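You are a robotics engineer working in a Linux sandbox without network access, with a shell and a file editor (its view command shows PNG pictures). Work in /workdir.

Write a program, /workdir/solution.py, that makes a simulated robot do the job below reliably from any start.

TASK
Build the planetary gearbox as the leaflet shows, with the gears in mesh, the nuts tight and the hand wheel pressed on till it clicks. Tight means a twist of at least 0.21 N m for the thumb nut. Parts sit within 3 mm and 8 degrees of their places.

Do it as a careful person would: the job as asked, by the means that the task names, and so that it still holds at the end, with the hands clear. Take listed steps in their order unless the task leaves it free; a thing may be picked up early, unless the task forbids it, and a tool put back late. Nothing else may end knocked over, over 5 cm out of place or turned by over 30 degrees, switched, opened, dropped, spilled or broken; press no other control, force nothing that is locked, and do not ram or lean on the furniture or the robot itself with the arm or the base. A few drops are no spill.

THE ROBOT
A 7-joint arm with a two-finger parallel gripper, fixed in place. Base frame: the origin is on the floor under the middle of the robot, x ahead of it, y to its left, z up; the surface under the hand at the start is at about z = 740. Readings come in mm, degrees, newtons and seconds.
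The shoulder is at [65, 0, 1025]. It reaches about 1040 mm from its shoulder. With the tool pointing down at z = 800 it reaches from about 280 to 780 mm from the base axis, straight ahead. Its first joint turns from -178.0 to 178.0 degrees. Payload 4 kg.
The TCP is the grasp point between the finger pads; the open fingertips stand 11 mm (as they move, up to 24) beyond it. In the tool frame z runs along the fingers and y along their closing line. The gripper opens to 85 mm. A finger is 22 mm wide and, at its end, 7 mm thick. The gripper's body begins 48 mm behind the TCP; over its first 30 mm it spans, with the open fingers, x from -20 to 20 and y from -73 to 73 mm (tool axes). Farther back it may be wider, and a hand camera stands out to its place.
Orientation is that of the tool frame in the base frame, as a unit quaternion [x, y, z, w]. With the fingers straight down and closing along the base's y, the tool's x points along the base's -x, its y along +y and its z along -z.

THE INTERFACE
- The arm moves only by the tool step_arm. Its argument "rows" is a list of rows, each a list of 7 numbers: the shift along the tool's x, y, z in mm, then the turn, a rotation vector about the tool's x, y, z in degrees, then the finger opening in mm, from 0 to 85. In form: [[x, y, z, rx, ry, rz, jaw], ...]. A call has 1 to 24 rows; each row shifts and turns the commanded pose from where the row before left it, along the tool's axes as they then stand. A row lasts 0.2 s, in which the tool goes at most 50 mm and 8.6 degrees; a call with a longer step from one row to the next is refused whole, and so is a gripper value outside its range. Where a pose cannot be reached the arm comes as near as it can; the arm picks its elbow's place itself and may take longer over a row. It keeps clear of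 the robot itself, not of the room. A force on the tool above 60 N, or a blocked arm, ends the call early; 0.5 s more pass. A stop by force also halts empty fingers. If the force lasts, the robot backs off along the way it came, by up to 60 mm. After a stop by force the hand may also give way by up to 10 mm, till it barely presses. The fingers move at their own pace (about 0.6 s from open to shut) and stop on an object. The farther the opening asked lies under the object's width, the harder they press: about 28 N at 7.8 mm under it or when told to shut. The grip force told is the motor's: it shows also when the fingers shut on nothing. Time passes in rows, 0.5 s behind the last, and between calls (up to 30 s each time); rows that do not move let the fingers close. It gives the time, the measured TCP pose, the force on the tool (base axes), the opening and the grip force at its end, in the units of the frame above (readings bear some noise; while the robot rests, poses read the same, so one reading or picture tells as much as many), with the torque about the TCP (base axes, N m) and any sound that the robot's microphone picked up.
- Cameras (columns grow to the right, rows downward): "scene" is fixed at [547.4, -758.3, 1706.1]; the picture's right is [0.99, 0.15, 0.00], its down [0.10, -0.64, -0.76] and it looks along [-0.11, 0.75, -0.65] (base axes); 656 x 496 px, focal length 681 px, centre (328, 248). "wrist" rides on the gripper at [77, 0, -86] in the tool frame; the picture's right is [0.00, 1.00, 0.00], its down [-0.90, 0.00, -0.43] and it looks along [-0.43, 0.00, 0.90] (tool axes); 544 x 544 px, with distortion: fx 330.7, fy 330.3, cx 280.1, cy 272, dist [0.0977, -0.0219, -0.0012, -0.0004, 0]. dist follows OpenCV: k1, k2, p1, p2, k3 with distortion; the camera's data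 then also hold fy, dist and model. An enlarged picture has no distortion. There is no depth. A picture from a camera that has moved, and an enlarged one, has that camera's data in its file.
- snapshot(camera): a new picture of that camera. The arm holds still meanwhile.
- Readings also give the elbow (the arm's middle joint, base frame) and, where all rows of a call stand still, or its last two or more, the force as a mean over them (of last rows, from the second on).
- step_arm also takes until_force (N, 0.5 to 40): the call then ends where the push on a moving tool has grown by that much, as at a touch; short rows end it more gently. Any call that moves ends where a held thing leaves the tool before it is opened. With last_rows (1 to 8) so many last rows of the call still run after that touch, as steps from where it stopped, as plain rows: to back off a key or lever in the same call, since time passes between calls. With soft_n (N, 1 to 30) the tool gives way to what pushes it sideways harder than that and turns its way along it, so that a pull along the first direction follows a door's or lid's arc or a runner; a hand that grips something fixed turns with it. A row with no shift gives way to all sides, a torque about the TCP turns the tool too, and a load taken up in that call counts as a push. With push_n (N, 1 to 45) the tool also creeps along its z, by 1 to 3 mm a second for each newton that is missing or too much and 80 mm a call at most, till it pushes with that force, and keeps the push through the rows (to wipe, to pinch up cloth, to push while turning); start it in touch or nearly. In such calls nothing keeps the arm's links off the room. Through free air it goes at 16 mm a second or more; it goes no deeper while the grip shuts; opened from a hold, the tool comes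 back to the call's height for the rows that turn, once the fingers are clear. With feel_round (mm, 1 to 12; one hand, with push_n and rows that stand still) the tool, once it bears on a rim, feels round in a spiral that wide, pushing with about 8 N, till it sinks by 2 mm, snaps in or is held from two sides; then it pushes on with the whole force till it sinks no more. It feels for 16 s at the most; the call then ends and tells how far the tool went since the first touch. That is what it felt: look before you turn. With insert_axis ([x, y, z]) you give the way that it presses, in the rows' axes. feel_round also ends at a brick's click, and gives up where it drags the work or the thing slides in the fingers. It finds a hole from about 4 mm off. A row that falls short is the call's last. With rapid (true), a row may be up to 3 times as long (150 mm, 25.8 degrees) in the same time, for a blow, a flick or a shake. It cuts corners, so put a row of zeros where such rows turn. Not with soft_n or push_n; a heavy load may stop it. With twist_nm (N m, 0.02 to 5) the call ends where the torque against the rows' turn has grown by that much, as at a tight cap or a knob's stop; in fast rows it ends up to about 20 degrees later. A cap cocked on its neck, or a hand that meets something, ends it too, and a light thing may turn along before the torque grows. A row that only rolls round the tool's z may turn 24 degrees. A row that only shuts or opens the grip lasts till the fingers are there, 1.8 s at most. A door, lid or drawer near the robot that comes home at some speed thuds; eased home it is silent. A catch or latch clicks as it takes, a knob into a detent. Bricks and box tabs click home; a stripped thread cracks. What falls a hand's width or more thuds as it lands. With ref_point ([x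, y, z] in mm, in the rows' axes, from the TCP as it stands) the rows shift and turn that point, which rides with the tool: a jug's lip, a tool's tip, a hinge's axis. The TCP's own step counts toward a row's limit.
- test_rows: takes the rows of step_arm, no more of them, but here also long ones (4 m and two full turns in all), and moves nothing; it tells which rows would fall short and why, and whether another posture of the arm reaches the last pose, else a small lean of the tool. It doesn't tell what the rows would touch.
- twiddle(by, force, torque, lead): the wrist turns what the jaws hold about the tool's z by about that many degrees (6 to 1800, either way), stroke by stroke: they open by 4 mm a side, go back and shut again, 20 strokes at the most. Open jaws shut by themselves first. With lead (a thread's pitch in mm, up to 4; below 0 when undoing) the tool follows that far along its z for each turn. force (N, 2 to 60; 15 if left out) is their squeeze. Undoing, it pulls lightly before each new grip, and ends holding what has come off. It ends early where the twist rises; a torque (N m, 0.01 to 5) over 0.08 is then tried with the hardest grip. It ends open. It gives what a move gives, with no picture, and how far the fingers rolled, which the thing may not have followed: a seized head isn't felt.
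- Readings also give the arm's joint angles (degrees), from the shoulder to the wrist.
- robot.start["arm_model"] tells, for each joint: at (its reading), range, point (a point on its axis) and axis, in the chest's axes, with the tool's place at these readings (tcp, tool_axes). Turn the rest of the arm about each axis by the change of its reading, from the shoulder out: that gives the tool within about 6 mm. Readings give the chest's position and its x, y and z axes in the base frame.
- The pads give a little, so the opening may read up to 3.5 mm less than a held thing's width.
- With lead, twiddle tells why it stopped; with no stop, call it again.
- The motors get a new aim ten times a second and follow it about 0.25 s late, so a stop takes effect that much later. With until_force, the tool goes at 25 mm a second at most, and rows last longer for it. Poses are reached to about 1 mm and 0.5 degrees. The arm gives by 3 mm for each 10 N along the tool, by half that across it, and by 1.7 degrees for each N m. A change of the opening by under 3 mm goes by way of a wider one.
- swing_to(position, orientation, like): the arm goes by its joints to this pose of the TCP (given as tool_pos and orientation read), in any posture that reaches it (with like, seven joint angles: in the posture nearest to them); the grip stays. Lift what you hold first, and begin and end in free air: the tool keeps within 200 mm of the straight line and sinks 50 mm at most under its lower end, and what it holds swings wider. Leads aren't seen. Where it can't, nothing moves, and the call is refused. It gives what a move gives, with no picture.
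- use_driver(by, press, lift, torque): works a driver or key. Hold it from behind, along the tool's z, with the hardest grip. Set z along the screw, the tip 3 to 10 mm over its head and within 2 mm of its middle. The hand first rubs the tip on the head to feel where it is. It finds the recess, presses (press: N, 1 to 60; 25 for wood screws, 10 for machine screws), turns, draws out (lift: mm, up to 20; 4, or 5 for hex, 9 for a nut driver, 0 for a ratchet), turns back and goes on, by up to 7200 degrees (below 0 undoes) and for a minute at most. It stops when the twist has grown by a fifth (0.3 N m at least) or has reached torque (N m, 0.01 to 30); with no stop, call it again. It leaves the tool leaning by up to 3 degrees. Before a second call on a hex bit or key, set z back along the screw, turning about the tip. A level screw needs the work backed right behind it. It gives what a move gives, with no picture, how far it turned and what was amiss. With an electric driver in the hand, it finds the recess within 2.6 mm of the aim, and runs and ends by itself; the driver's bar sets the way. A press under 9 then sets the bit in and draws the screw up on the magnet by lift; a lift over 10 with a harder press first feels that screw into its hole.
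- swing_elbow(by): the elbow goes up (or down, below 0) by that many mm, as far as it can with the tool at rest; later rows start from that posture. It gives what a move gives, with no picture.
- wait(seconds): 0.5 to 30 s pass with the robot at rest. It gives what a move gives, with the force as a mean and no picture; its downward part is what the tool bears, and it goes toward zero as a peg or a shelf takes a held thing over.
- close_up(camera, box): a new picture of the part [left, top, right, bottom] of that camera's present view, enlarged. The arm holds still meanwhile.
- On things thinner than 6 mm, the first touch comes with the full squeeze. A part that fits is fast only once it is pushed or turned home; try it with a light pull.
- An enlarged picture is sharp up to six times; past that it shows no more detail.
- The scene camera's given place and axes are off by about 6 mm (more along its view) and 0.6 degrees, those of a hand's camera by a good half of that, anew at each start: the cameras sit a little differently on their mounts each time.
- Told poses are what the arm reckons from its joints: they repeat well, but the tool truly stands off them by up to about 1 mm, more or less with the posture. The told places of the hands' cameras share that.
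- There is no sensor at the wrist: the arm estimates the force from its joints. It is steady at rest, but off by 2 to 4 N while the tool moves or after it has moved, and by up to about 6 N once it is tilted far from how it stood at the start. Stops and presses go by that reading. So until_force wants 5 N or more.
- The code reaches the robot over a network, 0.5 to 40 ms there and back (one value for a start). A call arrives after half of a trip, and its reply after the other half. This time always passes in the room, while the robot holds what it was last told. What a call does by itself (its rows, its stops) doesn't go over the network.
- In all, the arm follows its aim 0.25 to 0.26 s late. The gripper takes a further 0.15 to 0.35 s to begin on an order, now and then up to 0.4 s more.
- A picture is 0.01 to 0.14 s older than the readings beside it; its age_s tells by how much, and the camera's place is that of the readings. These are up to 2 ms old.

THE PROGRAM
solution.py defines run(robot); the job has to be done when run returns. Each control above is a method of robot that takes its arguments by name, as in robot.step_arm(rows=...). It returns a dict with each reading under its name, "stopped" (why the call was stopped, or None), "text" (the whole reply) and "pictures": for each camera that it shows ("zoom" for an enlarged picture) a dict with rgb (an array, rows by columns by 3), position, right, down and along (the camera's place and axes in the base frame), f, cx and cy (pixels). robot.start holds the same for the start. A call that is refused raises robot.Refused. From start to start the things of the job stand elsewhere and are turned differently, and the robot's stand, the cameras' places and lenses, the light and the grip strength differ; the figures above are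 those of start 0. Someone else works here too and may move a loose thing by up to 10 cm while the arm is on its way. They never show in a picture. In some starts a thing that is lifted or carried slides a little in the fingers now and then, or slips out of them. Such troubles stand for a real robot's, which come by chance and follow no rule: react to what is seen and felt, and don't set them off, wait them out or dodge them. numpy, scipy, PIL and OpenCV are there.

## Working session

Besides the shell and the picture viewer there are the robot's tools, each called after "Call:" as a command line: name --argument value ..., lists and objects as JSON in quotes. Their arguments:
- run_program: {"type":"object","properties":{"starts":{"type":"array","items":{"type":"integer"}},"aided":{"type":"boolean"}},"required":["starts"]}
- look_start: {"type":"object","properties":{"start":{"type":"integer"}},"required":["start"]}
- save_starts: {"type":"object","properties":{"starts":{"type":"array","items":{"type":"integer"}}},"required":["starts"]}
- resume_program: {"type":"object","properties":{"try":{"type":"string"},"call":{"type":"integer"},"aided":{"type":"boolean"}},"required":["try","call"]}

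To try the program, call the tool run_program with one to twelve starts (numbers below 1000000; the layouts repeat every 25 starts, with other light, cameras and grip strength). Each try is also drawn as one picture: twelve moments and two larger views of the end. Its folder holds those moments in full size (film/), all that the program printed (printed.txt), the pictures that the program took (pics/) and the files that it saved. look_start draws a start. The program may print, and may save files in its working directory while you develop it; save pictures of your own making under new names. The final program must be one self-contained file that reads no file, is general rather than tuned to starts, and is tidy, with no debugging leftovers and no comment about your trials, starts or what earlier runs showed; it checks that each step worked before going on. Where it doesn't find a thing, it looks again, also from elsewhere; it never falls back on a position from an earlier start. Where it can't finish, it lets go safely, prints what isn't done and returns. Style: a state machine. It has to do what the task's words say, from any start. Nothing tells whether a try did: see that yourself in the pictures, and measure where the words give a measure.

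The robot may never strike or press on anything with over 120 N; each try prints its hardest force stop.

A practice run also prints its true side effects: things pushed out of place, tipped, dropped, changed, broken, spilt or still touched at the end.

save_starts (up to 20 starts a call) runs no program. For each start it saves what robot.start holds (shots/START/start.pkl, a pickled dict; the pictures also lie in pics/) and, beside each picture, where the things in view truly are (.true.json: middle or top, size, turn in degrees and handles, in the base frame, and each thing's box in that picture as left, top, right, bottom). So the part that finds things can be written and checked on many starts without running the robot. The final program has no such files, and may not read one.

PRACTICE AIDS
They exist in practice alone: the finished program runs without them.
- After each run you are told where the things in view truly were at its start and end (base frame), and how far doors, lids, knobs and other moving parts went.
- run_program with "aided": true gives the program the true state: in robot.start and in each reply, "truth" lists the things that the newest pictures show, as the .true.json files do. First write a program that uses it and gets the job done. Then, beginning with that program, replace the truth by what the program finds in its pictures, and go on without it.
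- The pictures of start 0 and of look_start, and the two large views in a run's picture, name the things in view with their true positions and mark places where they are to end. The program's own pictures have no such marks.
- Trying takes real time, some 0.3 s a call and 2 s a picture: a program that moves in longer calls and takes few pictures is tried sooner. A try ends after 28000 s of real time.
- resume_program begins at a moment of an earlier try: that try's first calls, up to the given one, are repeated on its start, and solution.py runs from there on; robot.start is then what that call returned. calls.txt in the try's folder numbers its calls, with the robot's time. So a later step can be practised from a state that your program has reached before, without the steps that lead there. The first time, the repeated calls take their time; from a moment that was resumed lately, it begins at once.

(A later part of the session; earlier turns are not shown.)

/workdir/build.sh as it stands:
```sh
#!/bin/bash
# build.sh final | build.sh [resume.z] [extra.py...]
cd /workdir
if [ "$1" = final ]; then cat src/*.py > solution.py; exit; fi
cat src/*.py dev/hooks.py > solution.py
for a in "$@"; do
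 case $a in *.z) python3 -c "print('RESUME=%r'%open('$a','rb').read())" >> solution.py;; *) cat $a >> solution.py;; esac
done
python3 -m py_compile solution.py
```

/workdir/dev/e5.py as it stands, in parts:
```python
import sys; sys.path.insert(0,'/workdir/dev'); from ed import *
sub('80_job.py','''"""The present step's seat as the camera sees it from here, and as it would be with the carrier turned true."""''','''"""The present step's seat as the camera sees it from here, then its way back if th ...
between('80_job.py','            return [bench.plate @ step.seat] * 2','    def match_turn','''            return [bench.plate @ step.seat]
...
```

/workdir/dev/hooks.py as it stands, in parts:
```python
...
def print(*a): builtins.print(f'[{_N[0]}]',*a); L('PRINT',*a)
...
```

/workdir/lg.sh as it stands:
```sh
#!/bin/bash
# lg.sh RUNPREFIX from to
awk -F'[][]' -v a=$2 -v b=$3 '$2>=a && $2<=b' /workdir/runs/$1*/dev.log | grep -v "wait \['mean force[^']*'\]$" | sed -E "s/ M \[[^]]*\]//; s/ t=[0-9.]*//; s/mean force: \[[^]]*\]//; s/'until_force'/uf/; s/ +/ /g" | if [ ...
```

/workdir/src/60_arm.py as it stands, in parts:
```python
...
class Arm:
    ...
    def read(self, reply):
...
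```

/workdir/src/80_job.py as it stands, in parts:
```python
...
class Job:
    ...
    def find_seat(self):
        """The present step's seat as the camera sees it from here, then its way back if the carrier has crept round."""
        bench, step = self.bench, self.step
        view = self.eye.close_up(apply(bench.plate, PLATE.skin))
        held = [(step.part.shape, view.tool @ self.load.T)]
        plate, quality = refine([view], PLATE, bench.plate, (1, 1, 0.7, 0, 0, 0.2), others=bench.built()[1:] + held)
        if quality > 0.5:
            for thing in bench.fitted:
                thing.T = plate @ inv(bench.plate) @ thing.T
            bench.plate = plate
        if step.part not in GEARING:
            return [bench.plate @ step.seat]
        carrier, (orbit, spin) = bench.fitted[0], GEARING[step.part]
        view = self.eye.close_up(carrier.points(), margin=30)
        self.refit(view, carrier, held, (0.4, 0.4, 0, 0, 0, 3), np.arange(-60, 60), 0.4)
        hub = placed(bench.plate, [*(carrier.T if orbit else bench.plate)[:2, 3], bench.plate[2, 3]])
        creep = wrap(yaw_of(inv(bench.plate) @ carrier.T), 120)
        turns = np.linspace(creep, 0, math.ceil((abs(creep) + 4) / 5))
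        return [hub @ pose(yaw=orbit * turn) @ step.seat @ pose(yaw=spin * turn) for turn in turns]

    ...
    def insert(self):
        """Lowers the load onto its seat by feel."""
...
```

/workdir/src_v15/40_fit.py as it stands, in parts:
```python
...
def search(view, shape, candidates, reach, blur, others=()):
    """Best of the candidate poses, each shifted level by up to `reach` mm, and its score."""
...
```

Call:
resume_program --try "016_start111" --call 196 --aided true

```text
start 111: the program ran to its end; ended at 491 s after 108 calls; force stops 0; side effects: none; picture: runs/017_start111/film.png
truly, at the start (base frame, mm): planet carrier middle [188.0, 496.0, 759.0], turned 67.0 degrees; ring gear middle [320.0, 584.0, 748.0], turned 53.0 degrees; sun gear middle [206.0, 692.0, 773.0], turned -62.0 degrees; bearing bridge middle [621.0, 183.0, 744.0], turned -4.0 degrees; planet gear middle [177.0, 337.0, 755.0], turned 101.0 degrees; planet bush middle [660.0, 327.0, 755.0], turned 162.0 degrees; spacer middle [419.0, 129.0, 750.0], turned -107.0 degrees; planet gear middle [63.0, 585.0, 755.0], turned 170.0 degrees; planet bush middle [479.0, 134.0, 755.0], turned -118.0 degrees; spacer middle [559.0, 9.0, 750.0], turned -97.0 degrees; planet gear middle [122.0, 624.0, 755.0], turned -137.0 degrees; planet bush middle [309.0, 278.0, 755.0], turned 178.0 degrees; spacer middle [276.0, 396.0, 750.0], turned -100.0 degrees; thumb nut middle [777.0, 10.0, 747.0], turned 0.0 degrees; thumb nut middle [847.0, 222.0, 747.0], turned -115.0 degrees; thumb nut middle [524.0, 46.0, 747.0], turned -152.0 degrees
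truly, at the end (base frame, mm): planet carrier middle [459.0, 389.0, 771.0], turned -44.0 degrees; ring gear middle [462.0, 380.0, 770.0], turned 75.0 degrees; sun gear middle [452.0, 382.0, 795.0], turned -116.0 degrees; bearing bridge middle [621.0, 183.0, 744.0], turned -4.0 degrees; planet gear middle [462.0, 348.0, 776.0], turned 134.0 degrees; planet bush middle [477.0, 408.0, 776.0], turned 177.0 degrees; spacer middle [419.0, 129.0, 750.0], turned -107.0 degrees; planet gear middle [417.0, 391.0, 776.0], turned 73.0 degrees; planet bush middle [462.0, 348.0, 776.0], turned -56.0 degrees; spacer middle [559.0, 9.0, 750.0], turned -97.0 degrees; planet gear middle [477.0, 408.0, 776.0], turned 163.0 degrees; planet bush middle [417.0, 391.0, 776.0], turned 140.0 degrees; spacer middle [276.0, 396.0, 750.0], turned -100.0 degrees; thumb nut middle [777.0, 10.0, 747.0], turned 0.0 degrees; thumb nut middle [847.0, 222.0, 747.0], turned -115.0 degrees; thumb nut middle [524.0, 46.0, 747.0], turned -152.0 degrees
```

```bash
cd /workdir && ./lg.sh 017 190 400 | grep -E "carrier q|seated|offset|TOUCH|PRINT|STATE release" -A0 | grep -v '^--' | cut -c1-130; grep -A2 "STATE release" runs/017*/dev.log | head -3 | cut -c1-200
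```

```text
[201] fit refit planet carrier q=0.75 [452.46 383.18 752.66] yaw -73.55 tilt 0.00 d [-0.14 0.02 0. 0. 0. 0.64]
[203] offset [-0.17 -0.53 0.17] aim [-0.02 -0.56 2.17]
[203] STATE release (7, 'planet gear') real 146
[210] seated [ -0.85 0.92 0.55 0. 0. 120.23]
[227] fit refit planet carrier q=0.79 [452.35 383.04 752.64] yaw 46.77 tilt 0.00 d [-0.06 -0.01 0. 0. 0. -0.23]
[229] offset [-0.17 -0.02 0.13] aim [-0.22 0.16 2.13]
[229] STATE release (6, 'planet gear') real 184
[236] seated [ 0.36 -0.68 0.61 0. 0. 119.91]
[253] fit refit planet carrier q=0.79 [452.34 382.81 752.6 ] yaw 45.97 tilt 0.00 d [-0.11 0. 0. 0. 0. -0.06]
[255] offset [-1.06 0.43 0.27] aim [-1.16 0.3 2.27]
[255] STATE release (5, 'planet gear') real 221
[261] seated [ 0.46 1.19 0.54 -0. -0. -91.56]
[277] mv9 {uf: 6} [196.5, 646.0, 797.8] F [0.1, -2.7, -1.1] w 14.1 34.0 stopped in row 9: TOUCH
[296] fit refit planet carrier q=0.78 [452.38 382.89 752.65] yaw 45.97 tilt 0.00 d [ 0.12 -0.04 0. 0. 0. 0.02]
[298] offset [ 0.16 -0.41 0.67] aim [ 0.12 -0.23 2.67]
[298] STATE release (8, 'sun gear') real 273
[203] STATE release (7, 'planet gear') real 146
[204]   mv3 {'until_force': 8} t=337.5 [462.5, 348.2, 803.3] F [0.7, -1.0, -1.1] M [0.2, -0.03, -0.03] w 22.0 32.4 q [29, 47, -21, 87, 20, 50, 33] 
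[205]   mv2  t=338.6 [462.6, 348.2, 803.4] F [1.2, -2.0, -1.5] M [0.27, 0.07, -0.05] w 32.5 0.0 q [29, 47, -21, 87, 20, 50, 33] mean force: [0.97, -1.89, -1.79]
```

```bash
cd /workdir && python3 - <<'E'
import sys; sys.path.insert(0,'/workdir/dev'); from ed import *
sub('80_job.py','turns = np.linspace(creep, 0, math.ceil((abs(creep) + 4) / 5))','turns = np.linspace(creep, 0, 2 + int(abs(creep) / 5)) if abs(creep) > 1.4 else [creep]')
E
./build.sh
```

```text
(no output)
```

Call:
run_program --starts '[100,101,102,103,104,105,106,107,108,109,110,111]' --aided true

```text
start 100: the program ran to its end; ended at 1352 s after 508 calls; force stops 0; side effects: none; picture: runs/018_start100/film.png
truly, at the start (base frame, mm): planet carrier middle [272.0, 249.0, 759.0], turned 28.0 degrees; ring gear middle [218.0, 629.0, 748.0], turned 100.0 degrees; sun gear middle [-80.0, 690.0, 773.0], turned 26.0 degrees; bearing bridge middle [625.0, 336.0, 744.0], turned 137.0 degrees; planet gear middle [102.0, 446.0, 755.0], turned -49.0 degrees; planet bush middle [531.0, -20.0, 755.0], turned -143.0 degrees; spacer middle [389.0, 268.0, 750.0], turned 162.0 degrees; planet gear middle [163.0, 399.0, 755.0], turned 108.0 degrees; planet bush middle [593.0, 170.0, 755.0], turned 98.0 degrees; spacer middle [230.0, 344.0, 750.0], turned 84.0 degrees; planet gear middle [110.0, 783.0, 755.0], turned -163.0 degrees; planet bush middle [653.0, -55.0, 755.0], turned -126.0 degrees; spacer middle [511.0, 399.0, 750.0], turned 176.0 degrees; thumb nut middle [368.0, 167.0, 747.0], turned -41.0 degrees; thumb nut middle [714.0, 125.0, 747.0], turned 35.0 degrees; thumb nut middle [417.0, 221.0, 747.0], turned -63.0 degrees
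truly, at the end (base frame, mm): planet carrier middle [338.0, 420.0, 771.0], turned 76.0 degrees; ring gear middle [356.0, 415.0, 769.0], turned 75.0 degrees; sun gear middle [346.0, 417.0, 795.0], turned 5.0 degrees; bearing bridge middle [342.0, 436.0, 802.0], turned -165.0 degrees; planet gear middle [312.0, 426.0, 776.0], turned -139.0 degrees; planet bush middle [312.0, 426.0, 776.0], turned -113.0 degrees; spacer middle [328.0, 489.0, 787.0], turned -163.0 degrees; planet gear middle [357.0, 383.0, 776.0], turned 103.0 degrees; planet bush middle [372.0, 444.0, 776.0], turned 149.0 degrees; spacer middle [294.0, 365.0, 787.0], turned 67.0 degrees; planet gear middle [372.0, 444.0, 776.0], turned 163.0 degrees; planet bush middle [357.0, 383.0, 776.0], turned -39.0 degrees; thumb nut middle [294.0, 365.0, 813.0], turned -55.0 degrees; thumb nut middle [418.0, 398.0, 813.0], turned 150.0 degrees; thumb nut middle [327.0, 489.0, 813.0], turned 177.0 degrees; hand wheel middle [346.0, 417.0, 827.0], turned 20.0 degrees
[508] the gearbox is built

start 101: the program ran to its end; ended at 1882 s after 718 calls; force stops 0; side effects: none; picture: runs/018_start101/film.png
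truly, at the start (base frame, mm): planet carrier middle [285.0, 330.0, 759.0], turned -94.0 degrees; ring gear middle [339.0, 604.0, 748.0], turned 148.0 degrees; sun gear middle [142.0, 567.0, 773.0], turned 74.0 degrees; bearing bridge middle [667.0, 251.0, 744.0], turned 39.0 degrees; planet gear middle [212.0, 470.0, 755.0], turned 154.0 degrees; planet bush middle [762.0, 160.0, 755.0], turned 18.0 degrees; spacer middle [293.0, 216.0, 750.0], turned -178.0 degrees; planet gear middle [29.0, 559.0, 755.0], turned 135.0 degrees; planet bush middle [623.0, 2.0, 755.0], turned -87.0 degrees; spacer middle [221.0, 397.0, 750.0], turned 107.0 degrees; planet gear middle [205.0, 756.0, 755.0], turned 64.0 degrees; planet bush middle [640.0, -104.0, 755.0], turned 144.0 degrees; spacer middle [573.0, -86.0, 750.0], turned -151.0 degrees; thumb nut middle [823.0, 63.0, 747.0], turned 30.0 degrees; thumb nut middle [560.0, 12.0, 747.0], turned 3.0 degrees; thumb nut middle [412.0, 117.0, 747.0], turned 55.0 degrees
truly, at the end (base frame, mm): planet carrier middle [455.0, 303.0, 771.0], turned -164.0 degrees; ring gear middle [462.0, 309.0, 769.0], turned 75.0 degrees; sun gear middle [452.0, 311.0, 795.0], turned 5.0 degrees; bearing bridge middle [470.0, 307.0, 802.0], turned 75.0 degrees; planet gear middle [417.0, 320.0, 776.0], turned 73.0 degrees; planet bush middle [477.0, 338.0, 776.0], turned 51.0 degrees; spacer middle [400.0, 259.0, 787.0], turned -173.0 degrees; planet gear middle [463.0, 277.0, 776.0], turned 135.0 degrees; planet bush middle [463.0, 277.0, 776.0], turned -16.0 degrees; spacer middle [434.0, 383.0, 787.0], turned 44.0 degrees; planet gear middle [477.0, 337.0, 776.0], turned 14.0 degrees; planet bush middle [418.0, 320.0, 776.0], turned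 164.0 degrees; spacer middle [524.0, 293.0, 787.0], turned -58.0 degrees; thumb nut middle [823.0, 63.0, 747.0], turned 30.0 degrees; thumb nut middle [524.0, 292.0, 813.0], turned -165.0 degrees; thumb nut middle [400.0, 259.0, 813.0], turned 61.0 degrees
[292] sun gear: not under the hand
[478] thumb nut: not seen on its seat
[511] thumb nut: no longer where it was
[526] thumb nut: not under the hand
[547] thumb nut: not between the fingers
[568] thumb nut: not between the fingers
[582] thumb nut: no room for the fingers
[594] thumb nut: no room for the fingers
[607] thumb nut: no room for the fingers
[619] thumb nut: no room for the fingers
[631] thumb nut: no room for the fingers
[644] thumb nut: no room for the fingers
[656] thumb nut: no room for the fingers
[668] thumb nut: no room for the fingers
[680] thumb nut: no room for the fingers
[692] thumb nut: no room for the fingers
[705] thumb nut: no room for the fingers
[717] thumb nut: no room for the fingers
[718] not done: thumb nut, hand wheel

start 102: the program ran to its end; ended at 1395 s after 526 calls; force stops 0; side effects: none; picture: runs/018_start102/film.png
truly, at the start (base frame, mm): planet carrier middle [280.0, 667.0, 759.0], turned -8.0 degrees; ring gear middle [86.0, 610.0, 748.0], turned -46.0 degrees; sun gear middle [248.0, 844.0, 773.0], turned 7.0 degrees; bearing bridge middle [496.0, 307.0, 744.0], turned 58.0 degrees; planet gear middle [-27.0, 713.0, 755.0], turned 169.0 degrees; planet bush middle [305.0, 238.0, 755.0], turned 139.0 degrees; spacer middle [396.0, 592.0, 750.0], turned -103.0 degrees; planet gear middle [-105.0, 652.0, 755.0], turned -50.0 degrees; planet bush middle [615.0, 23.0, 755.0], turned 78.0 degrees; spacer middle [338.0, 310.0, 750.0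], turned -32.0 degrees; planet gear middle [130.0, 395.0, 755.0], turned -171.0 degrees; planet bush middle [262.0, 323.0, 755.0], turned 103.0 degrees; spacer middle [418.0, 203.0, 750.0], turned 125.0 degrees; thumb nut middle [537.0, 30.0, 747.0], turned -15.0 degrees; thumb nut middle [464.0, 27.0, 747.0], turned 2.0 degrees; thumb nut middle [404.0, 114.0, 747.0], turned -121.0 degrees
truly, at the end (base frame, mm): planet carrier middle [302.0, 455.0, 771.0], turned 75.0 degrees; ring gear middle [304.0, 446.0, 769.0], turned -45.0 degrees; sun gear middle [311.0, 452.0, 795.0], turned 29.0 degrees; bearing bridge middle [329.0, 448.0, 802.0], turned 75.0 degrees; planet gear middle [337.0, 478.0, 776.0], turned 136.0 degrees; planet bush middle [321.0, 418.0, 776.0], turned -179.0 degrees; planet gear middle [276.0, 462.0, 776.0], turned -135.0 degrees; planet bush middle [337.0, 478.0, 776.0], turned 148.0 degrees; spacer middle [259.0, 400.0, 787.0], turned -113.0 degrees; planet gear middle [321.0, 418.0, 776.0], turned -164.0 degrees; planet bush middle [277.0, 462.0, 776.0], turned 77.0 degrees; spacer middle [383.0, 434.0, 787.0], turned 174.0 degrees; thumb nut middle [382.0, 434.0, 813.0], turned 107.0 degrees; thumb nut middle [292.0, 524.0, 813.0], turned 68.0 degrees; thumb nut middle [259.0, 400.0, 813.0], turned -119.0 degrees; hand wheel middle [311.0, 453.0, 827.0], turned 108.0 degrees
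[526] the gearbox is built

start 103: the program ran to its end; ended at 1405 s after 543 calls; force stops 0; side effects: none; picture: runs/018_start103/film.png
truly, at the start (base frame, mm): planet carrier middle [141.0, 544.0, 759.0], turned -9.0 degrees; ring gear middle [329.0, 594.0, 748.0], turned 35.0 degrees; sun gear middle [91.0, 706.0, 773.0], turned 174.0 degrees; bearing bridge middle [758.0, 136.0, 744.0], turned -43.0 degrees; planet gear middle [18.0, 616.0, 755.0], turned -27.0 degrees; planet bush middle [541.0, 192.0, 755.0], turned 132.0 degrees; spacer middle [507.0, 50.0, 750.0], turned -138.0 degrees; planet gear middle [214.0, 667.0, 755.0], turned 151.0 degrees; planet bush middle [561.0, 28.0, 755.0], turned 143.0 degrees; spacer middle [304.0, 340.0, 750.0], turned 144.0 degrees; planet gear middle [312.0, 870.0, 755.0], turned -150.0 degrees; planet bush middle [244.0, 351.0, 755.0], turned 64.0 degrees; spacer middle [542.0, 127.0, 750.0], turned -19.0 degrees; thumb nut middle [646.0, 66.0, 747.0], turned 1.0 degrees; thumb nut middle [532.0, 348.0, 747.0], turned -51.0 degrees; thumb nut middle [642.0, 430.0, 747.0], turned 0.0 degrees
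truly, at the end (base frame, mm): planet carrier middle [423.0, 424.0, 771.0], turned -44.0 degrees; ring gear middle [410.0, 411.0, 769.0], turned -45.0 degrees; sun gear middle [417.0, 418.0, 795.0], turned -179.0 degrees; bearing bridge middle [404.0, 404.0, 802.0], turned -45.0 degrees; planet gear middle [427.0, 382.0, 776.0], turned -46.0 degrees; planet bush middle [442.0, 443.0, 776.0], turned 169.0 degrees; planet gear middle [382.0, 427.0, 776.0], turned 74.0 degrees; planet bush middle [426.0, 383.0, 776.0], turned -140.0 degrees; spacer middle [365.0, 365.0, 787.0], turned 135.0 degrees; planet gear middle [442.0, 443.0, 776.0], turned -166.0 degrees; planet bush middle [382.0, 427.0, 776.0], turned 6.0 degrees; spacer middle [489.0, 398.0, 787.0], turned 42.0 degrees; thumb nut middle [365.0, 365.0, 813.0], turned 13.0 degrees; thumb nut middle [489.0, 398.0, 813.0], turned 115.0 degrees; thumb nut middle [398.0, 489.0, 813.0], turned -117.0 degrees; hand wheel middle [417.0, 417.0, 827.0], turned 89.0 degrees
[303] spacer: not between the fingers
[543] the gearbox is built

start 104: the program ran to its end; ended at 1374 s after 528 calls; force stops 0; side effects: none; picture: runs/018_start104/film.png
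truly, at the start (base frame, mm): planet carrier middle [199.0, 413.0, 759.0], turned 145.0 degrees; ring gear middle [309.0, 545.0, 748.0], turned -78.0 degrees; sun gear middle [172.0, 725.0, 773.0], turned -125.0 degrees; bearing bridge middle [867.0, 68.0, 744.0], turned -25.0 degrees; planet gear middle [88.0, 446.0, 755.0], turned -72.0 degrees; planet bush middle [324.0, 158.0, 755.0], turned 9.0 degrees; spacer middle [232.0, 277.0, 750.0], turned -14.0 degrees; planet gear middle [118.0, 577.0, 755.0], turned 4.0 degrees; planet bush middle [569.0, 295.0, 755.0], turned -113.0 degrees; spacer middle [613.0, 194.0, 750.0], turned 145.0 degrees; planet gear middle [85.0, 661.0, 755.0], turned 141.0 degrees; planet bush middle [374.0, 125.0, 755.0], turned -161.0 degrees; spacer middle [302.0, 202.0, 750.0], turned -118.0 degrees; thumb nut middle [501.0, 78.0, 747.0], turned 69.0 degrees; thumb nut middle [462.0, 19.0, 747.0], turned -110.0 degrees; thumb nut middle [693.0, 256.0, 747.0], turned -106.0 degrees
truly, at the end (base frame, mm): planet carrier middle [408.0, 349.0, 771.0], turned 75.0 degrees; ring gear middle [414.0, 355.0, 769.0], turned -165.0 degrees; sun gear middle [417.0, 346.0, 795.0], turned -151.0 degrees; bearing bridge middle [404.0, 334.0, 802.0], turned -45.0 degrees; planet gear middle [426.0, 311.0, 776.0], turned -75.0 degrees; planet bush middle [382.0, 355.0, 776.0], turned -4.0 degrees; planet gear middle [382.0, 356.0, 776.0], turned -74.0 degrees; planet bush middle [442.0, 371.0, 776.0], turned -98.0 degrees; spacer middle [489.0, 327.0, 787.0], turned -150.0 degrees; planet gear middle [442.0, 371.0, 776.0], turned 106.0 degrees; planet bush middle [426.0, 312.0, 776.0], turned -99.0 degrees; spacer middle [365.0, 294.0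, 787.0], turned -114.0 degrees; thumb nut middle [398.0, 418.0, 813.0], turned -38.0 degrees; thumb nut middle [365.0, 294.0, 813.0], turned -103.0 degrees; thumb nut middle [489.0, 327.0, 813.0], turned -4.0 degrees; hand wheel middle [417.0, 346.0, 826.0], turned -6.0 degrees
[528] the gearbox is built

start 105: the program ran to its end; ended at 1455 s after 575 calls; force stops 0; side effects: none; picture: runs/018_start105/film.png
truly, at the start (base frame, mm): planet carrier middle [139.0, 493.0, 759.0], turned 12.0 degrees; ring gear middle [263.0, 639.0, 748.0], turned -149.0 degrees; sun gear middle [-5.0, 574.0, 773.0], turned 14.0 degrees; bearing bridge middle [653.0, 348.0, 744.0], turned -4.0 degrees; planet gear middle [144.0, 867.0, 755.0], turned -13.0 degrees; planet bush middle [624.0, 64.0, 755.0], turned -95.0 degrees; spacer middle [207.0, 401.0, 750.0], turned -135.0 degrees; planet gear middle [58.0, 748.0, 755.0], turned 168.0 degrees; planet bush middle [487.0, 552.0, 755.0], turned -57.0 degrees; spacer middle [487.0, 318.0, 750.0], turned -78.0 degrees; planet gear middle [53.0, 654.0, 755.0], turned -49.0 degrees; planet bush middle [527.0, 92.0, 755.0], turned -56.0 degrees; spacer middle [511.0, 140.0, 750.0], turned 113.0 degrees; thumb nut middle [448.0, 124.0, 747.0], turned 36.0 degrees; thumb nut middle [690.0, 135.0, 747.0], turned -179.0 degrees; thumb nut middle [527.0, 514.0, 747.0], turned -32.0 degrees
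truly, at the end (base frame, mm): planet carrier middle [373.0, 455.0, 771.0], turned 74.0 degrees; ring gear middle [380.0, 462.0, 769.0], turned -165.0 degrees; sun gear middle [382.0, 453.0, 795.0], turned -64.0 degrees; bearing bridge middle [369.0, 440.0, 802.0], turned -45.0 degrees; planet gear middle [408.0, 477.0, 776.0], turned -14.0 degrees; planet bush middle [391.0, 418.0, 776.0], turned -12.0 degrees; spacer middle [363.0, 524.0, 787.0], turned -170.0 degrees; planet gear middle [348.0, 463.0, 776.0], turned 76.0 degrees; planet bush middle [408.0, 477.0, 776.0], turned -37.0 degrees; planet gear middle [391.0, 417.0, 776.0], turned -44.0 degrees; planet bush middle [348.0, 463.0, 776.0], turned -49.0 degrees; spacer middle [329.0, 400.0, 787.0], turned -126.0 degrees; thumb nut middle [329.0, 400.0, 813.0], turned 44.0 degrees; thumb nut middle [453.0, 434.0, 813.0], turned -53.0 degrees; thumb nut middle [362.0, 524.0, 813.0], turned 153.0 degrees; hand wheel middle [382.0, 453.0, 827.0], turned -94.0 degrees
[158] ring gear: not under the hand
[174] ring gear: slipped from the fingers
[575] the gearbox is built

start 106: the program ran to its end; ended at 1342 s after 517 calls; force stops 0; side effects: none; picture: runs/018_start106/film.png
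truly, at the start (base frame, mm): planet carrier middle [99.0, 575.0, 759.0], turned 33.0 degrees; ring gear middle [268.0, 657.0, 748.0], turned -54.0 degrees; sun gear middle [14.0, 759.0, 773.0], turned 53.0 degrees; bearing bridge middle [575.0, 291.0, 744.0], turned -69.0 degrees; planet gear middle [210.0, 372.0, 755.0], turned -49.0 degrees; planet bush middle [458.0, 140.0, 755.0], turned 94.0 degrees; spacer middle [720.0, 195.0, 750.0], turned 102.0 degrees; planet gear middle [177.0, 482.0, 755.0], turned -3.0 degrees; planet bush middle [492.0, 553.0, 755.0], turned 129.0 degrees; spacer middle [297.0, 262.0, 750.0], turned 168.0 degrees; planet gear middle [-42.0, 620.0, 755.0], turned 85.0 degrees; planet bush middle [291.0, 350.0, 755.0], turned -128.0 degrees; spacer middle [333.0, 302.0, 750.0], turned -107.0 degrees; thumb nut middle [432.0, 192.0, 747.0], turned 122.0 degrees; thumb nut middle [632.0, 108.0, 747.0], turned 153.0 degrees; thumb nut middle [558.0, 129.0, 747.0], turned -8.0 degrees
truly, at the end (base frame, mm): planet carrier middle [373.0, 455.0, 771.0], turned 75.0 degrees; ring gear middle [379.0, 462.0, 769.0], turned -165.0 degrees; sun gear middle [382.0, 453.0, 795.0], turned 31.0 degrees; bearing bridge middle [369.0, 440.0, 802.0], turned -45.0 degrees; planet gear middle [391.0, 419.0, 776.0], turned -46.0 degrees; planet bush middle [391.0, 419.0, 776.0], turned 152.0 degrees; planet gear middle [347.0, 462.0, 776.0], turned -76.0 degrees; planet bush middle [407.0, 478.0, 776.0], turned 119.0 degrees; spacer middle [330.0, 401.0, 787.0], turned -109.0 degrees; planet gear middle [407.0, 479.0, 776.0], turned 44.0 degrees; planet bush middle [347.0, 462.0, 776.0], turned -171.0 degrees; spacer middle [363.0, 525.0, 787.0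], turned -135.0 degrees; thumb nut middle [329.0, 400.0, 813.0], turned 118.0 degrees; thumb nut middle [453.0, 434.0, 813.0], turned -98.0 degrees; thumb nut middle [362.0, 524.0, 813.0], turned -110.0 degrees; hand wheel middle [382.0, 453.0, 827.0], turned 166.0 degrees
[228] planet gear: not under the hand
[517] the gearbox is built

start 107: the program ran to its end; ended at 1344 s after 506 calls; force stops 0; side effects: none; picture: runs/018_start107/film.png
truly, at the start (base frame, mm): planet carrier middle [285.0, 221.0, 759.0], turned 46.0 degrees; ring gear middle [121.0, 431.0, 748.0], turned -162.0 degrees; sun gear middle [249.0, 600.0, 773.0], turned 73.0 degrees; bearing bridge middle [668.0, 223.0, 744.0], turned 151.0 degrees; planet gear middle [232.0, 336.0, 755.0], turned 93.0 degrees; planet bush middle [452.0, 116.0, 755.0], turned 97.0 degrees; spacer middle [570.0, 298.0, 750.0], turned 93.0 degrees; planet gear middle [63.0, 672.0, 755.0], turned -51.0 degrees; planet bush middle [555.0, 26.0, 755.0], turned 121.0 degrees; spacer middle [626.0, -29.0, 750.0], turned -160.0 degrees; planet gear middle [242.0, 813.0, 755.0], turned -111.0 degrees; planet bush middle [426.0, 78.0, 755.0], turned 109.0 degrees; spacer middle [467.0, 33.0, 750.0], turned 124.0 degrees; thumb nut middle [757.0, 3.0, 747.0], turned -93.0 degrees; thumb nut middle [733.0, 78.0, 747.0], turned -60.0 degrees; thumb nut middle [571.0, 113.0, 747.0], turned -150.0 degrees
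truly, at the end (base frame, mm): planet carrier middle [424.0, 353.0, 771.0], turned -46.0 degrees; ring gear middle [415.0, 356.0, 769.0], turned -165.0 degrees; sun gear middle [417.0, 346.0, 795.0], turned -3.0 degrees; bearing bridge middle [412.0, 365.0, 802.0], turned -165.0 degrees; planet gear middle [426.0, 312.0, 776.0], turned 106.0 degrees; planet bush middle [426.0, 312.0, 776.0], turned 158.0 degrees; planet gear middle [384.0, 356.0, 776.0], turned -134.0 degrees; planet bush middle [443.0, 372.0, 776.0], turned 164.0 degrees; spacer middle [398.0, 418.0, 787.0], turned -150.0 degrees; planet gear middle [444.0, 372.0, 776.0], turned -163.0 degrees; planet bush middle [383.0, 357.0, 776.0], turned 118.0 degrees; spacer middle [365.0, 294.0, 787.0], turned 166.0 degrees; thumb nut middle [398.0, 418.0, 813.0], turned 165.0 degrees; thumb nut middle [489.0, 328.0, 813.0], turned 67.0 degrees; thumb nut middle [365.0, 294.0, 813.0], turned -154.0 degrees; hand wheel middle [417.0, 346.0, 826.0], turned 25.0 degrees
[506] the gearbox is built

start 108: the program ran to its end; ended at 1397 s after 537 calls; force stops 0; side effects: none; picture: runs/018_start108/film.png
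truly, at the start (base frame, mm): planet carrier middle [118.0, 443.0, 759.0], turned 83.0 degrees; ring gear middle [244.0, 651.0, 748.0], turned -135.0 degrees; sun gear middle [310.0, 527.0, 773.0], turned -9.0 degrees; bearing bridge middle [836.0, 256.0, 744.0], turned -70.0 degrees; planet gear middle [400.0, 258.0, 755.0], turned -22.0 degrees; planet bush middle [547.0, 344.0, 755.0], turned 130.0 degrees; spacer middle [421.0, 165.0, 750.0], turned -139.0 degrees; planet gear middle [127.0, 720.0, 755.0], turned 58.0 degrees; planet bush middle [689.0, 282.0, 755.0], turned 148.0 degrees; spacer middle [298.0, 309.0, 750.0], turned 33.0 degrees; planet gear middle [-7.0, 658.0, 755.0], turned 35.0 degrees; planet bush middle [530.0, 43.0, 755.0], turned -116.0 degrees; spacer middle [722.0, 182.0, 750.0], turned -177.0 degrees; thumb nut middle [768.0, 46.0, 747.0], turned 89.0 degrees; thumb nut middle [591.0, 22.0, 747.0], turned -47.0 degrees; thumb nut middle [502.0, 140.0, 747.0], turned -27.0 degrees
truly, at the end (base frame, mm): planet carrier middle [409.0, 420.0, 771.0], turned 74.0 degrees; ring gear middle [415.0, 426.0, 769.0], turned -165.0 degrees; sun gear middle [417.0, 417.0, 795.0], turned -66.0 degrees; bearing bridge middle [405.0, 404.0, 802.0], turned -45.0 degrees; planet gear middle [426.0, 382.0, 776.0], turned 18.0 degrees; planet bush middle [426.0, 382.0, 776.0], turned -152.0 degrees; planet gear middle [444.0, 442.0, 776.0], turned 18.0 degrees; planet bush middle [443.0, 442.0, 776.0], turned 173.0 degrees; spacer middle [365.0, 365.0, 787.0], turned 37.0 degrees; planet gear middle [383.0, 427.0, 776.0], turned -42.0 degrees; planet bush middle [383.0, 428.0, 776.0], turned -105.0 degrees; spacer middle [489.0, 398.0, 787.0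], turned -119.0 degrees; thumb nut middle [489.0, 398.0, 813.0], turned -151.0 degrees; thumb nut middle [398.0, 489.0, 813.0], turned -133.0 degrees; thumb nut middle [365.0, 365.0, 813.0], turned -18.0 degrees; hand wheel middle [418.0, 417.0, 827.0], turned 107.0 degrees
[537] the gearbox is built

start 109: the program ran to its end; ended at 1415 s after 549 calls; force stops 0; side effects: none; picture: runs/018_start109/film.png
truly, at the start (base frame, mm): planet carrier middle [152.0, 492.0, 759.0], turned 51.0 degrees; ring gear middle [281.0, 600.0, 748.0], turned -23.0 degrees; sun gear middle [222.0, 778.0, 773.0], turned -90.0 degrees; bearing bridge middle [570.0, 264.0, 744.0], turned -125.0 degrees; planet gear middle [49.0, 508.0, 755.0], turned 34.0 degrees; planet bush middle [503.0, 101.0, 755.0], turned 79.0 degrees; spacer middle [591.0, 70.0, 750.0], turned 101.0 degrees; planet gear middle [136.0, 699.0, 755.0], turned -11.0 degrees; planet bush middle [521.0, 525.0, 755.0], turned 47.0 degrees; spacer middle [235.0, 348.0, 750.0], turned -138.0 degrees; planet gear middle [49.0, 610.0, 755.0], turned 79.0 degrees; planet bush middle [368.0, 246.0, 755.0], turned -145.0 degrees; spacer middle [644.0, 99.0, 750.0], turned 23.0 degrees; thumb nut middle [469.0, 192.0, 747.0], turned 87.0 degrees; thumb nut middle [709.0, 135.0, 747.0], turned 118.0 degrees; thumb nut middle [806.0, 188.0, 747.0], turned -140.0 degrees
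truly, at the end (base frame, mm): planet carrier middle [408.0, 420.0, 771.0], turned 74.0 degrees; ring gear middle [410.0, 410.0, 769.0], turned -45.0 degrees; sun gear middle [417.0, 417.0, 795.0], turned -92.0 degrees; bearing bridge middle [413.0, 435.0, 802.0], turned -165.0 degrees; planet gear middle [426.0, 382.0, 776.0], turned 16.0 degrees; planet bush middle [426.0, 382.0, 776.0], turned 138.0 degrees; spacer middle [365.0, 365.0, 787.0], turned 138.0 degrees; planet gear middle [443.0, 443.0, 776.0], turned -44.0 degrees; planet bush middle [443.0, 443.0, 776.0], turned 62.0 degrees; planet gear middle [382.0, 427.0, 776.0], turned -14.0 degrees; planet bush middle [383.0, 427.0, 776.0], turned -163.0 degrees; spacer middle [489.0, 399.0, 787.0], turned 110.0 degrees; thumb nut middle [365.0, 365.0, 813.0], turned 74.0 degrees; thumb nut middle [489.0, 398.0, 813.0], turned -123.0 degrees; thumb nut middle [398.0, 489.0, 813.0], turned 117.0 degrees; hand wheel middle [417.0, 417.0, 826.0], turned 46.0 degrees
[324] spacer: slipped from the fingers
[549] the gearbox is built

start 110: the program ran to its end; ended at 1615 s after 631 calls; force stops 0; side effects: none; picture: runs/018_start110/film.png
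truly, at the start (base frame, mm): planet carrier middle [315.0, 419.0, 759.0], turned -30.0 degrees; ring gear middle [446.0, 601.0, 748.0], turned -81.0 degrees; sun gear middle [193.0, 639.0, 773.0], turned -177.0 degrees; bearing bridge middle [730.0, 222.0, 744.0], turned 50.0 degrees; planet gear middle [228.0, 359.0, 755.0], turned 5.0 degrees; planet bush middle [389.0, 213.0, 755.0], turned 109.0 degrees; spacer middle [659.0, 70.0, 750.0], turned 111.0 degrees; planet gear middle [252.0, 503.0, 755.0], turned 110.0 degrees; planet bush middle [888.0, 323.0, 755.0], turned -9.0 degrees; spacer middle [578.0, 67.0, 750.0], turned -132.0 degrees; planet gear middle [416.0, 788.0, 755.0], turned 114.0 degrees; planet bush middle [565.0, 180.0, 755.0], turned -42.0 degrees; spacer middle [797.0, 108.0, 750.0], turned -53.0 degrees; thumb nut middle [636.0, 121.0, 747.0], turned -137.0 degrees; thumb nut middle [766.0, 50.0, 747.0], turned -45.0 degrees; thumb nut middle [511.0, 146.0, 747.0], turned -42.0 degrees
truly, at the end (base frame, mm): planet carrier middle [529.0, 388.0, 771.0], turned -45.0 degrees; ring gear middle [520.0, 391.0, 769.0], turned -165.0 degrees; sun gear middle [523.0, 382.0, 795.0], turned 119.0 degrees; bearing bridge middle [541.0, 377.0, 802.0], turned 75.0 degrees; planet gear middle [533.0, 347.0, 776.0], turned 15.0 degrees; planet bush middle [488.0, 391.0, 776.0], turned 92.0 degrees; planet gear middle [488.0, 391.0, 776.0], turned 45.0 degrees; spacer middle [471.0, 329.0, 787.0], turned -179.0 degrees; planet gear middle [548.0, 407.0, 776.0], turned 77.0 degrees; planet bush middle [533.0, 347.0, 776.0], turned 22.0 degrees; spacer middle [595.0, 363.0, 787.0], turned 5.0 degrees; thumb nut middle [504.0, 454.0, 813.0],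 turned 117.0 degrees; thumb nut middle [595.0, 363.0, 813.0], turned 86.0 degrees; thumb nut middle [471.0, 330.0, 813.0], turned -74.0 degrees; hand wheel middle [523.0, 382.0, 827.0], turned -98.0 degrees
[421] thumb nut: no longer where it was
[473] thumb nut: not in sight
[631] the gearbox is built

start 111: the program ran to its end; ended at 1419 s after 558 calls; force stops 0; side effects: none; picture: runs/018_start111/film.png
truly, at the start (base frame, mm): planet carrier middle [188.0, 496.0, 759.0], turned 67.0 degrees; ring gear middle [320.0, 584.0, 748.0], turned 53.0 degrees; sun gear middle [206.0, 692.0, 773.0], turned -62.0 degrees; bearing bridge middle [621.0, 183.0, 744.0], turned -4.0 degrees; planet gear middle [177.0, 337.0, 755.0], turned 101.0 degrees; planet bush middle [660.0, 327.0, 755.0], turned 162.0 degrees; spacer middle [419.0, 129.0, 750.0], turned -107.0 degrees; planet gear middle [63.0, 585.0, 755.0], turned 170.0 degrees; planet bush middle [479.0, 134.0, 755.0], turned -118.0 degrees; spacer middle [559.0, 9.0, 750.0], turned -97.0 degrees; planet gear middle [122.0, 624.0, 755.0], turned -137.0 degrees; planet bush middle [309.0, 278.0, 755.0], turned 178.0 degrees; spacer middle [276.0, 396.0, 750.0], turned -100.0 degrees; thumb nut middle [777.0, 10.0, 747.0], turned 0.0 degrees; thumb nut middle [847.0, 222.0, 747.0], turned -115.0 degrees; thumb nut middle [524.0, 46.0, 747.0], turned -152.0 degrees
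truly, at the end (base frame, mm): planet carrier middle [459.0, 388.0, 771.0], turned -44.0 degrees; ring gear middle [462.0, 379.0, 769.0], turned 75.0 degrees; sun gear middle [453.0, 382.0, 795.0], turned -118.0 degrees; bearing bridge middle [471.0, 377.0, 802.0], turned 75.0 degrees; planet gear middle [462.0, 348.0, 776.0], turned 104.0 degrees; planet bush middle [477.0, 407.0, 776.0], turned 178.0 degrees; spacer middle [400.0, 330.0, 787.0], turned -85.0 degrees; planet gear middle [417.0, 391.0, 776.0], turned 74.0 degrees; planet bush middle [462.0, 347.0, 776.0], turned -57.0 degrees; spacer middle [524.0, 363.0, 787.0], turned -16.0 degrees; planet gear middle [478.0, 408.0, 776.0], turned 164.0 degrees; planet bush middle [417.0, 390.0, 776.0], turned 145.0 degrees; thumb nut middle [433.0, 453.0, 813.0], turned -104.0 degrees; thumb nut middle [524.0, 363.0, 813.0], turned 19.0 degrees; thumb nut middle [400.0, 330.0, 813.0], turned -133.0 degrees; hand wheel middle [453.0, 382.0, 826.0], turned 178.0 degrees
[421] thumb nut: not under the hand
[558] the gearbox is built
```

```bash
cd /workdir; ./lg.sh 018_start101 462 600 | grep -vE " mv[0-9]+ \[" | grep -v "STATE" | sed -E 's/F \[[^]]*\]//; s/ real [0-9]+//' | cut -c1-190 | head -60
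```

```text
[463] held thumb nut q=0.89 [ 0.48 -0.56 -1.1 ] [ 0.68 0.01 -0.2 ]
[464] fit find_seat plate q=0.94 [452.29 312.41 739.71] yaw 44.92 tilt 0.00 d [ 0.79 -0.22 -0.56 0. 0. -0.08]
[465] load [ 0.48 -0.56 25.83 0.68 0.01 -0. ] target [ 0. 0. 0. 0. 0. 170.29]
[466] mv11 {uf: 9} [525.1, 293.8, 846.5]  w 27.6 21.0 stopped in row 9: TOUCH
[467] twiddle {'by': 900, 'torque': 0.15, 'lead': 1.25} [523.5, 291.7, 844.5]  w 42.4 0.1 | fingers rolled: 900.0 | strokes: 6
[469] twiddle {'by': 900, 'torque': 0.15, 'lead': 1.25} [523.1, 291.9, 842.8]  w 41.6 0.0 | fingers rolled: 900.0 | strokes: 6
[471] twiddle {'by': 900, 'torque': 0.15, 'lead': 1.25} [522.7, 290.6, 845.7]  w 0.0 16.1 | fingers rolled: 97.0 | strokes: 2 | stopped: the grip shut on nothing
[472] twiddle {'by': 900, 'torque': 0.15, 'lead': 1.25} [522.8, 290.6, 845.7]  w 0.0 16.2 | fingers rolled: 0.0 | strokes: 0 | stopped: the jaws are shut, and hold nothing
[478] fit refit thumb nut q=0.88 [522.78 292.62 808.81] yaw 155.34 tilt 0.00 d [-0.46 -0.51 2.6 0. 0. 0.13]
[478] PRINT thumb nut: not seen on its seat
[490] FALLEN [484, 487, 490] [523.0, 293.0, 770.0] q=0.69 [523.12 292.78 815.96] 0 10s [([823.0, 63.0, 747.0], 0), ([524.0, 292.0, 815.0], 0), ([400.0, 259.0, 813.0], 0)]
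[490] THING [523.12 292.78 815.96] 0 [([823.0, 63.0, 747.0], 0), ([524.0, 292.0, 815.0], 0), ([400.0, 259.0, 813.0], 0)]
[493] fit measure thumb nut q=0.88 [523.13 292.85 809.06] yaw 165.38 tilt 0.37 d [-0.04 -0.07 0. -0. 0. -0.47]
[495] mv4 {uf: 8} [523.6, 292.5, 836.4]  w 44.0 0.1 
[496] load [ 0. 0. 26.93 0. 0. 0. ] target [ 0. 0. 0. -0. -0. -179.55]
[497] mv2 {uf: 9} [523.4, 292.1, 836.2]  w 28.0 19.9 stopped in row 2: TOUCH
[497] offset [ 0.01 -1.1 3.05] aim [-0.23 -0.6 -0.05]
[498] twiddle {'by': 900, 'torque': 0.15, 'lead': 1.25} [523.8, 291.9, 834.7]  w 41.6 0.0 | fingers rolled: 574.0 | strokes: 6 | stopped: the twist at the wrist rose to the torque asked for
[499] twiddle {'by': 45, 'torque': 0.31, 'lead': 1.25} [523.7, 292.1, 834.7]  w 42.0 0.1 | fingers rolled: 45.0 | strokes: 1
[501] twiddle {'by': 45, 'torque': 0.27, 'lead': 1.25} [524.1, 292.0, 833.9]  w 42.4 0.1 | fingers rolled: 45.0 | strokes: 1
[502] twiddle {'by': 45, 'torque': 0.24, 'lead': 1.25} [523.9, 292.0, 833.9]  w 41.6 0.1 | fingers rolled: 1.0 | strokes: 2 | stopped: the twist at the wrist rose to the torque asked for
[508] fit refit thumb nut q=0.85 [523.09 292.88 807.01] yaw 165.87 tilt 0.00 d [-0.1 -0.16 0.8 0. 0. 0.5 ]
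[508] seated [ -0.57 -0.43 0.8 -0. -0. -179.04]
[511] PRINT thumb nut: no longer where it was
[523] FALLEN [517, 520, 523] [679.0, 333.0, 750.0] q=0.34 [714.63 390.78 750.55] 82 5s [([823.0, 63.0, 747.0], 0), ([524.0, 292.0, 813.0], 0), ([400.0, 259.0, 813.0], 0)]
[523] THING [714.63 390.78 750.55] 82 [([823.0, 63.0, 747.0], 0), ([524.0, 292.0, 813.0], 0), ([400.0, 259.0, 813.0], 0)]
[523] grip 5.2s w 27.5 43.5 rest 90 askew 100 fits False [759. 31. 774. 19. 17. 6.]
[526] fit measure thumb nut q=0.21 [708.1 383.06 749.63] yaw -132.63 tilt 82.38 d [ 0.02 0.22 -0.15 -0.4 0. -0.05]
[526] PRINT thumb nut: not under the hand
[539] FALLEN [533, 536, 539] [713.0, 388.0, 750.0] q=0.39 [735.16 389.26 758.24] 100 6s [([823.0, 63.0, 747.0], 0), ([524.0, 292.0, 813.0], 0), ([400.0, 259.0, 813.0], 0)]
[539] THING [735.16 389.26 758.24] 100 [([823.0, 63.0, 747.0], 0), ([524.0, 292.0, 813.0], 0), ([400.0, 259.0, 813.0], 0)]
[539] grip 0.7s w 27.5 43.5 rest 0 askew 48 fits False [754. 30. 765. 11. 51. 10.]
[543] fit measure thumb nut q=0.35 [737.31 392.97 759.44] yaw -140.05 tilt 99.98 d [-0.03 0.63 -0.15 0.37 0. -0.07]
[545] mv8 {uf: 8} [711.3, 371.5, 763.9]  w 44.0 0.3 
[547] PRINT thumb nut: not between the fingers
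[549] swing_to [440.3, 220.9, 1129.0]  w 44.0 0.0 
[561] FALLEN [555, 558, 561] [732.0, 389.0, 750.0] q=0.44 [742.94 398.71 756.5 ] 101 5s [([823.0, 63.0, 747.0], 0), ([524.0, 292.0, 813.0], 0), ([400.0, 259.0, 813.0], 0)]
[561] THING [742.94 398.71 756.5 ] 101 [([823.0, 63.0, 747.0], 0), ([524.0, 292.0, 813.0], 0), ([400.0, 259.0, 813.0], 0)]
[561] grip 2.5s w 27.5 35.5 rest 12 askew 56 fits False [770. 30. 767. 12. 44. 9.]
[564] fit measure thumb nut q=0.41 [747.72 406.55 757.85] yaw -131.89 tilt 101.28 d [ 0.02 0.15 0.08 0.39 -0. -0.08]
[566] mv7 {uf: 8} [728.4, 384.7, 767.3]  w 36.0 0.0 
[568] PRINT thumb nut: not between the fingers
[570] swing_to [440.7, 221.1, 1130.4]  w 35.2 0.0 
[582] FALLEN [576, 579, 582] [743.0, 402.0, 750.0] q=0.44 [754.11 413.81 758.52] 107 6s [([823.0, 63.0, 747.0], 0), ([524.0, 292.0, 813.0], 0), ([400.0, 259.0, 813.0], 0)]
[582] THING [754.11 413.81 758.52] 107 [([823.0, 63.0, 747.0], 0), ([524.0, 292.0, 813.0], 0), ([400.0, 259.0, 813.0], 0)]
[582] grip 13.1s
[582] PRINT thumb nut: no room for the fingers
[594] FALLEN [588, 591, 594] [754.0, 414.0, 750.0] q=0.43 [738.59 418.99 778.99] 113 6s [([823.0, 63.0, 747.0], 0), ([524.0, 292.0, 813.0], 0), ([400.0, 259.0, 813.0], 0)]
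[594] THING [738.59 418.99 778.99] 113 [([823.0, 63.0, 747.0], 0), ([524.0, 292.0, 813.0], 0), ([400.0, 259.0, 813.0], 0)]
[594] grip 15.3s
[594] PRINT thumb nut: no room for the fingers
```

```bash
cd /workdir && cat > dev/n1.py <<'E'
import re,sys,glob,numpy as np
for run in sorted(glob.glob(f'runs/{sys.argv[1]}*')):
    L=open(run+'/dev.log').read().split('\n'); out=[]
    for i,l in enumerate(L):
        if re.search(r"STATE insert .*nut",l):
            lz=list(map(float,re.search(r'load \[(.*?)\]',L[i+1])[1].split())); 
            mv=next(x for x in L[i:] if ' mv' in x); p=eval(re.search(r't=\S+ (\[.*?\])',mv)[1]); ff=re.search(r' w \S+ (\S+)',mv)[1]
            tw=[]
            for x in L[i+2:]:
                if 'STATE check' in x: break
                if 'twiddle' in x: tw.append(x)
            if not tw: continue
            e=eval(re.search(r't=\S+ (\[.*?\])',tw[-1])[1]); tq=re.search(r"'torque': ([\d.]+)",tw[-1])[1]
            out.append(f"h{p[2]-lz[2]-806.5:.1f} end{e[2]-806.5-lz[2]:.1f} dxy{np.hypot(e[0]-p[0],e[1]-p[1]):.1f} T{tq}")
    m=[l for l in L if ' mount ' in l][0]; th=eval(m[m.index('[(')-0:]); 
    print(run[-3:],ff,' | '.join(out),len(th),[t for t in th if t[3]<0.5])
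E
python3 dev/n1.py 018
```

```text
100 36.2 h8.1 end2.3 dxy1.0 T0.31 | h8.0 end2.8 dxy0.7 T0.31 | h7.9 end1.4 dxy0.6 T0.31 17 [('planet gear', 164, 399, 0.35), ('planet gear', 102, 446, 0.38), ('sun gear', -79, 690, 0.39), ('planet gear', 111, 782, 0.31)]
101 19.9 h7.3 end1.0 dxy0.8 T0.24 | h14.2 end13.4 dxy3.9 T0.15 | h2.8 end0.5 dxy0.5 T0.24 19 [('planet gear', 212, 469, 0.47), ('thumb nut', 704, 210, 0.35), ('thumb nut', 679, 333, 0.38)]
102 22.0 h8.0 end-1.4 dxy0.7 T0.31 | h7.7 end-1.0 dxy0.7 T0.31 | h8.0 end-1.1 dxy0.2 T0.27 17 [('planet gear', 128, 396, 0.31), ('planet gear', -29, 713, 0.31), ('planet gear', -107, 651, 0.25), ('sun gear', 246, 846, 0.49), ('spacer', 394, 594, 0.44)]
103 32.8 h8.1 end3.6 dxy1.2 T0.31 | h7.8 end2.5 dxy1.3 T0.31 | h7.8 end3.3 dxy0.1 T0.31 18 [('sun gear', 90, 705, 0.35), ('planet gear', 17, 615, 0.39), ('planet gear', 312, 869, 0.37), ('planet gear', 213, 667, 0.4), ('planet bush', 95, 718, 0.41)]
104 38.2 h8.2 end-1.3 dxy0.7 T0.31 | h8.3 end1.1 dxy0.4 T0.31 | h7.9 end-2.7 dxy0.9 T0.31 17 [('planet gear', 88, 445, 0.46), ('planet gear', 84, 660, 0.41), ('planet gear', 118, 577, 0.49)]
105 37.7 h7.6 end1.3 dxy1.0 T0.31 | h7.9 end2.6 dxy0.7 T0.31 | h7.4 end-1.7 dxy0.6 T0.24 17 [('sun gear', -2, 573, 0.48), ('planet gear', 145, 865, 0.42), ('planet gear', 59, 745, 0.47), ('planet gear', 55, 651, 0.46)]
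106 39.8 h8.0 end2.3 dxy0.9 T0.31 | h7.4 end-1.1 dxy0.2 T0.31 | h7.7 end2.7 dxy0.4 T0.31 17 [('planet gear', 209, 372, 0.36), ('planet gear', 177, 481, 0.47), ('sun gear', 14, 760, 0.47), ('planet gear', -43, 621, 0.49)]
107 29.4 h8.0 end3.0 dxy0.6 T0.31 | h8.0 end4.0 dxy0.4 T0.31 | h8.3 end2.2 dxy0.8 T0.31 17 [('planet gear', 233, 334, 0.43), ('planet gear', 64, 670, 0.44), ('sun gear', 250, 598, 0.41), ('planet gear', 242, 811, 0.4)]
108 37.8 h8.0 end2.7 dxy1.0 T0.31 | h8.0 end2.6 dxy1.4 T0.31 | h8.0 end0.5 dxy0.4 T0.31 17 [('planet gear', 401, 258, 0.44), ('planet gear', 129, 719, 0.41), ('planet gear', -7, 658, 0.47), ('spacer', 722, 182, 0.49)]
109 38.7 h8.1 end3.6 dxy0.1 T0.31 | h8.0 end1.3 dxy0.8 T0.31 | h8.0 end1.2 dxy0.6 T0.31 17 [('planet gear', 49, 506, 0.43), ('planet gear', 135, 697, 0.44), ('planet gear', 48, 608, 0.45), ('sun gear', 221, 777, 0.46)]
110 18.2 h7.3 end1.8 dxy0.8 T0.22 | h6.9 end1.6 dxy1.6 T0.24 | h7.8 end-1.7 dxy0.9 T0.31 19 [('planet bush', 569, 171, 0.32), ('planet gear', 253, 502, 0.49), ('planet gear', 229, 357, 0.45), ('planet gear', 416, 787, 0.35), ('thumb nut', 500, 545, 0.4)]
111 33.7 h8.1 end2.4 dxy0.6 T0.31 | h7.8 end-0.1 dxy0.9 T0.31 | h8.1 end1.4 dxy0.5 T0.31 18 [('planet gear', 122, 624, 0.44), ('planet gear', 63, 586, 0.49), ('sun gear', 205, 692, 0.45), ('thumb nut', 617, 129, 0.39)]
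```

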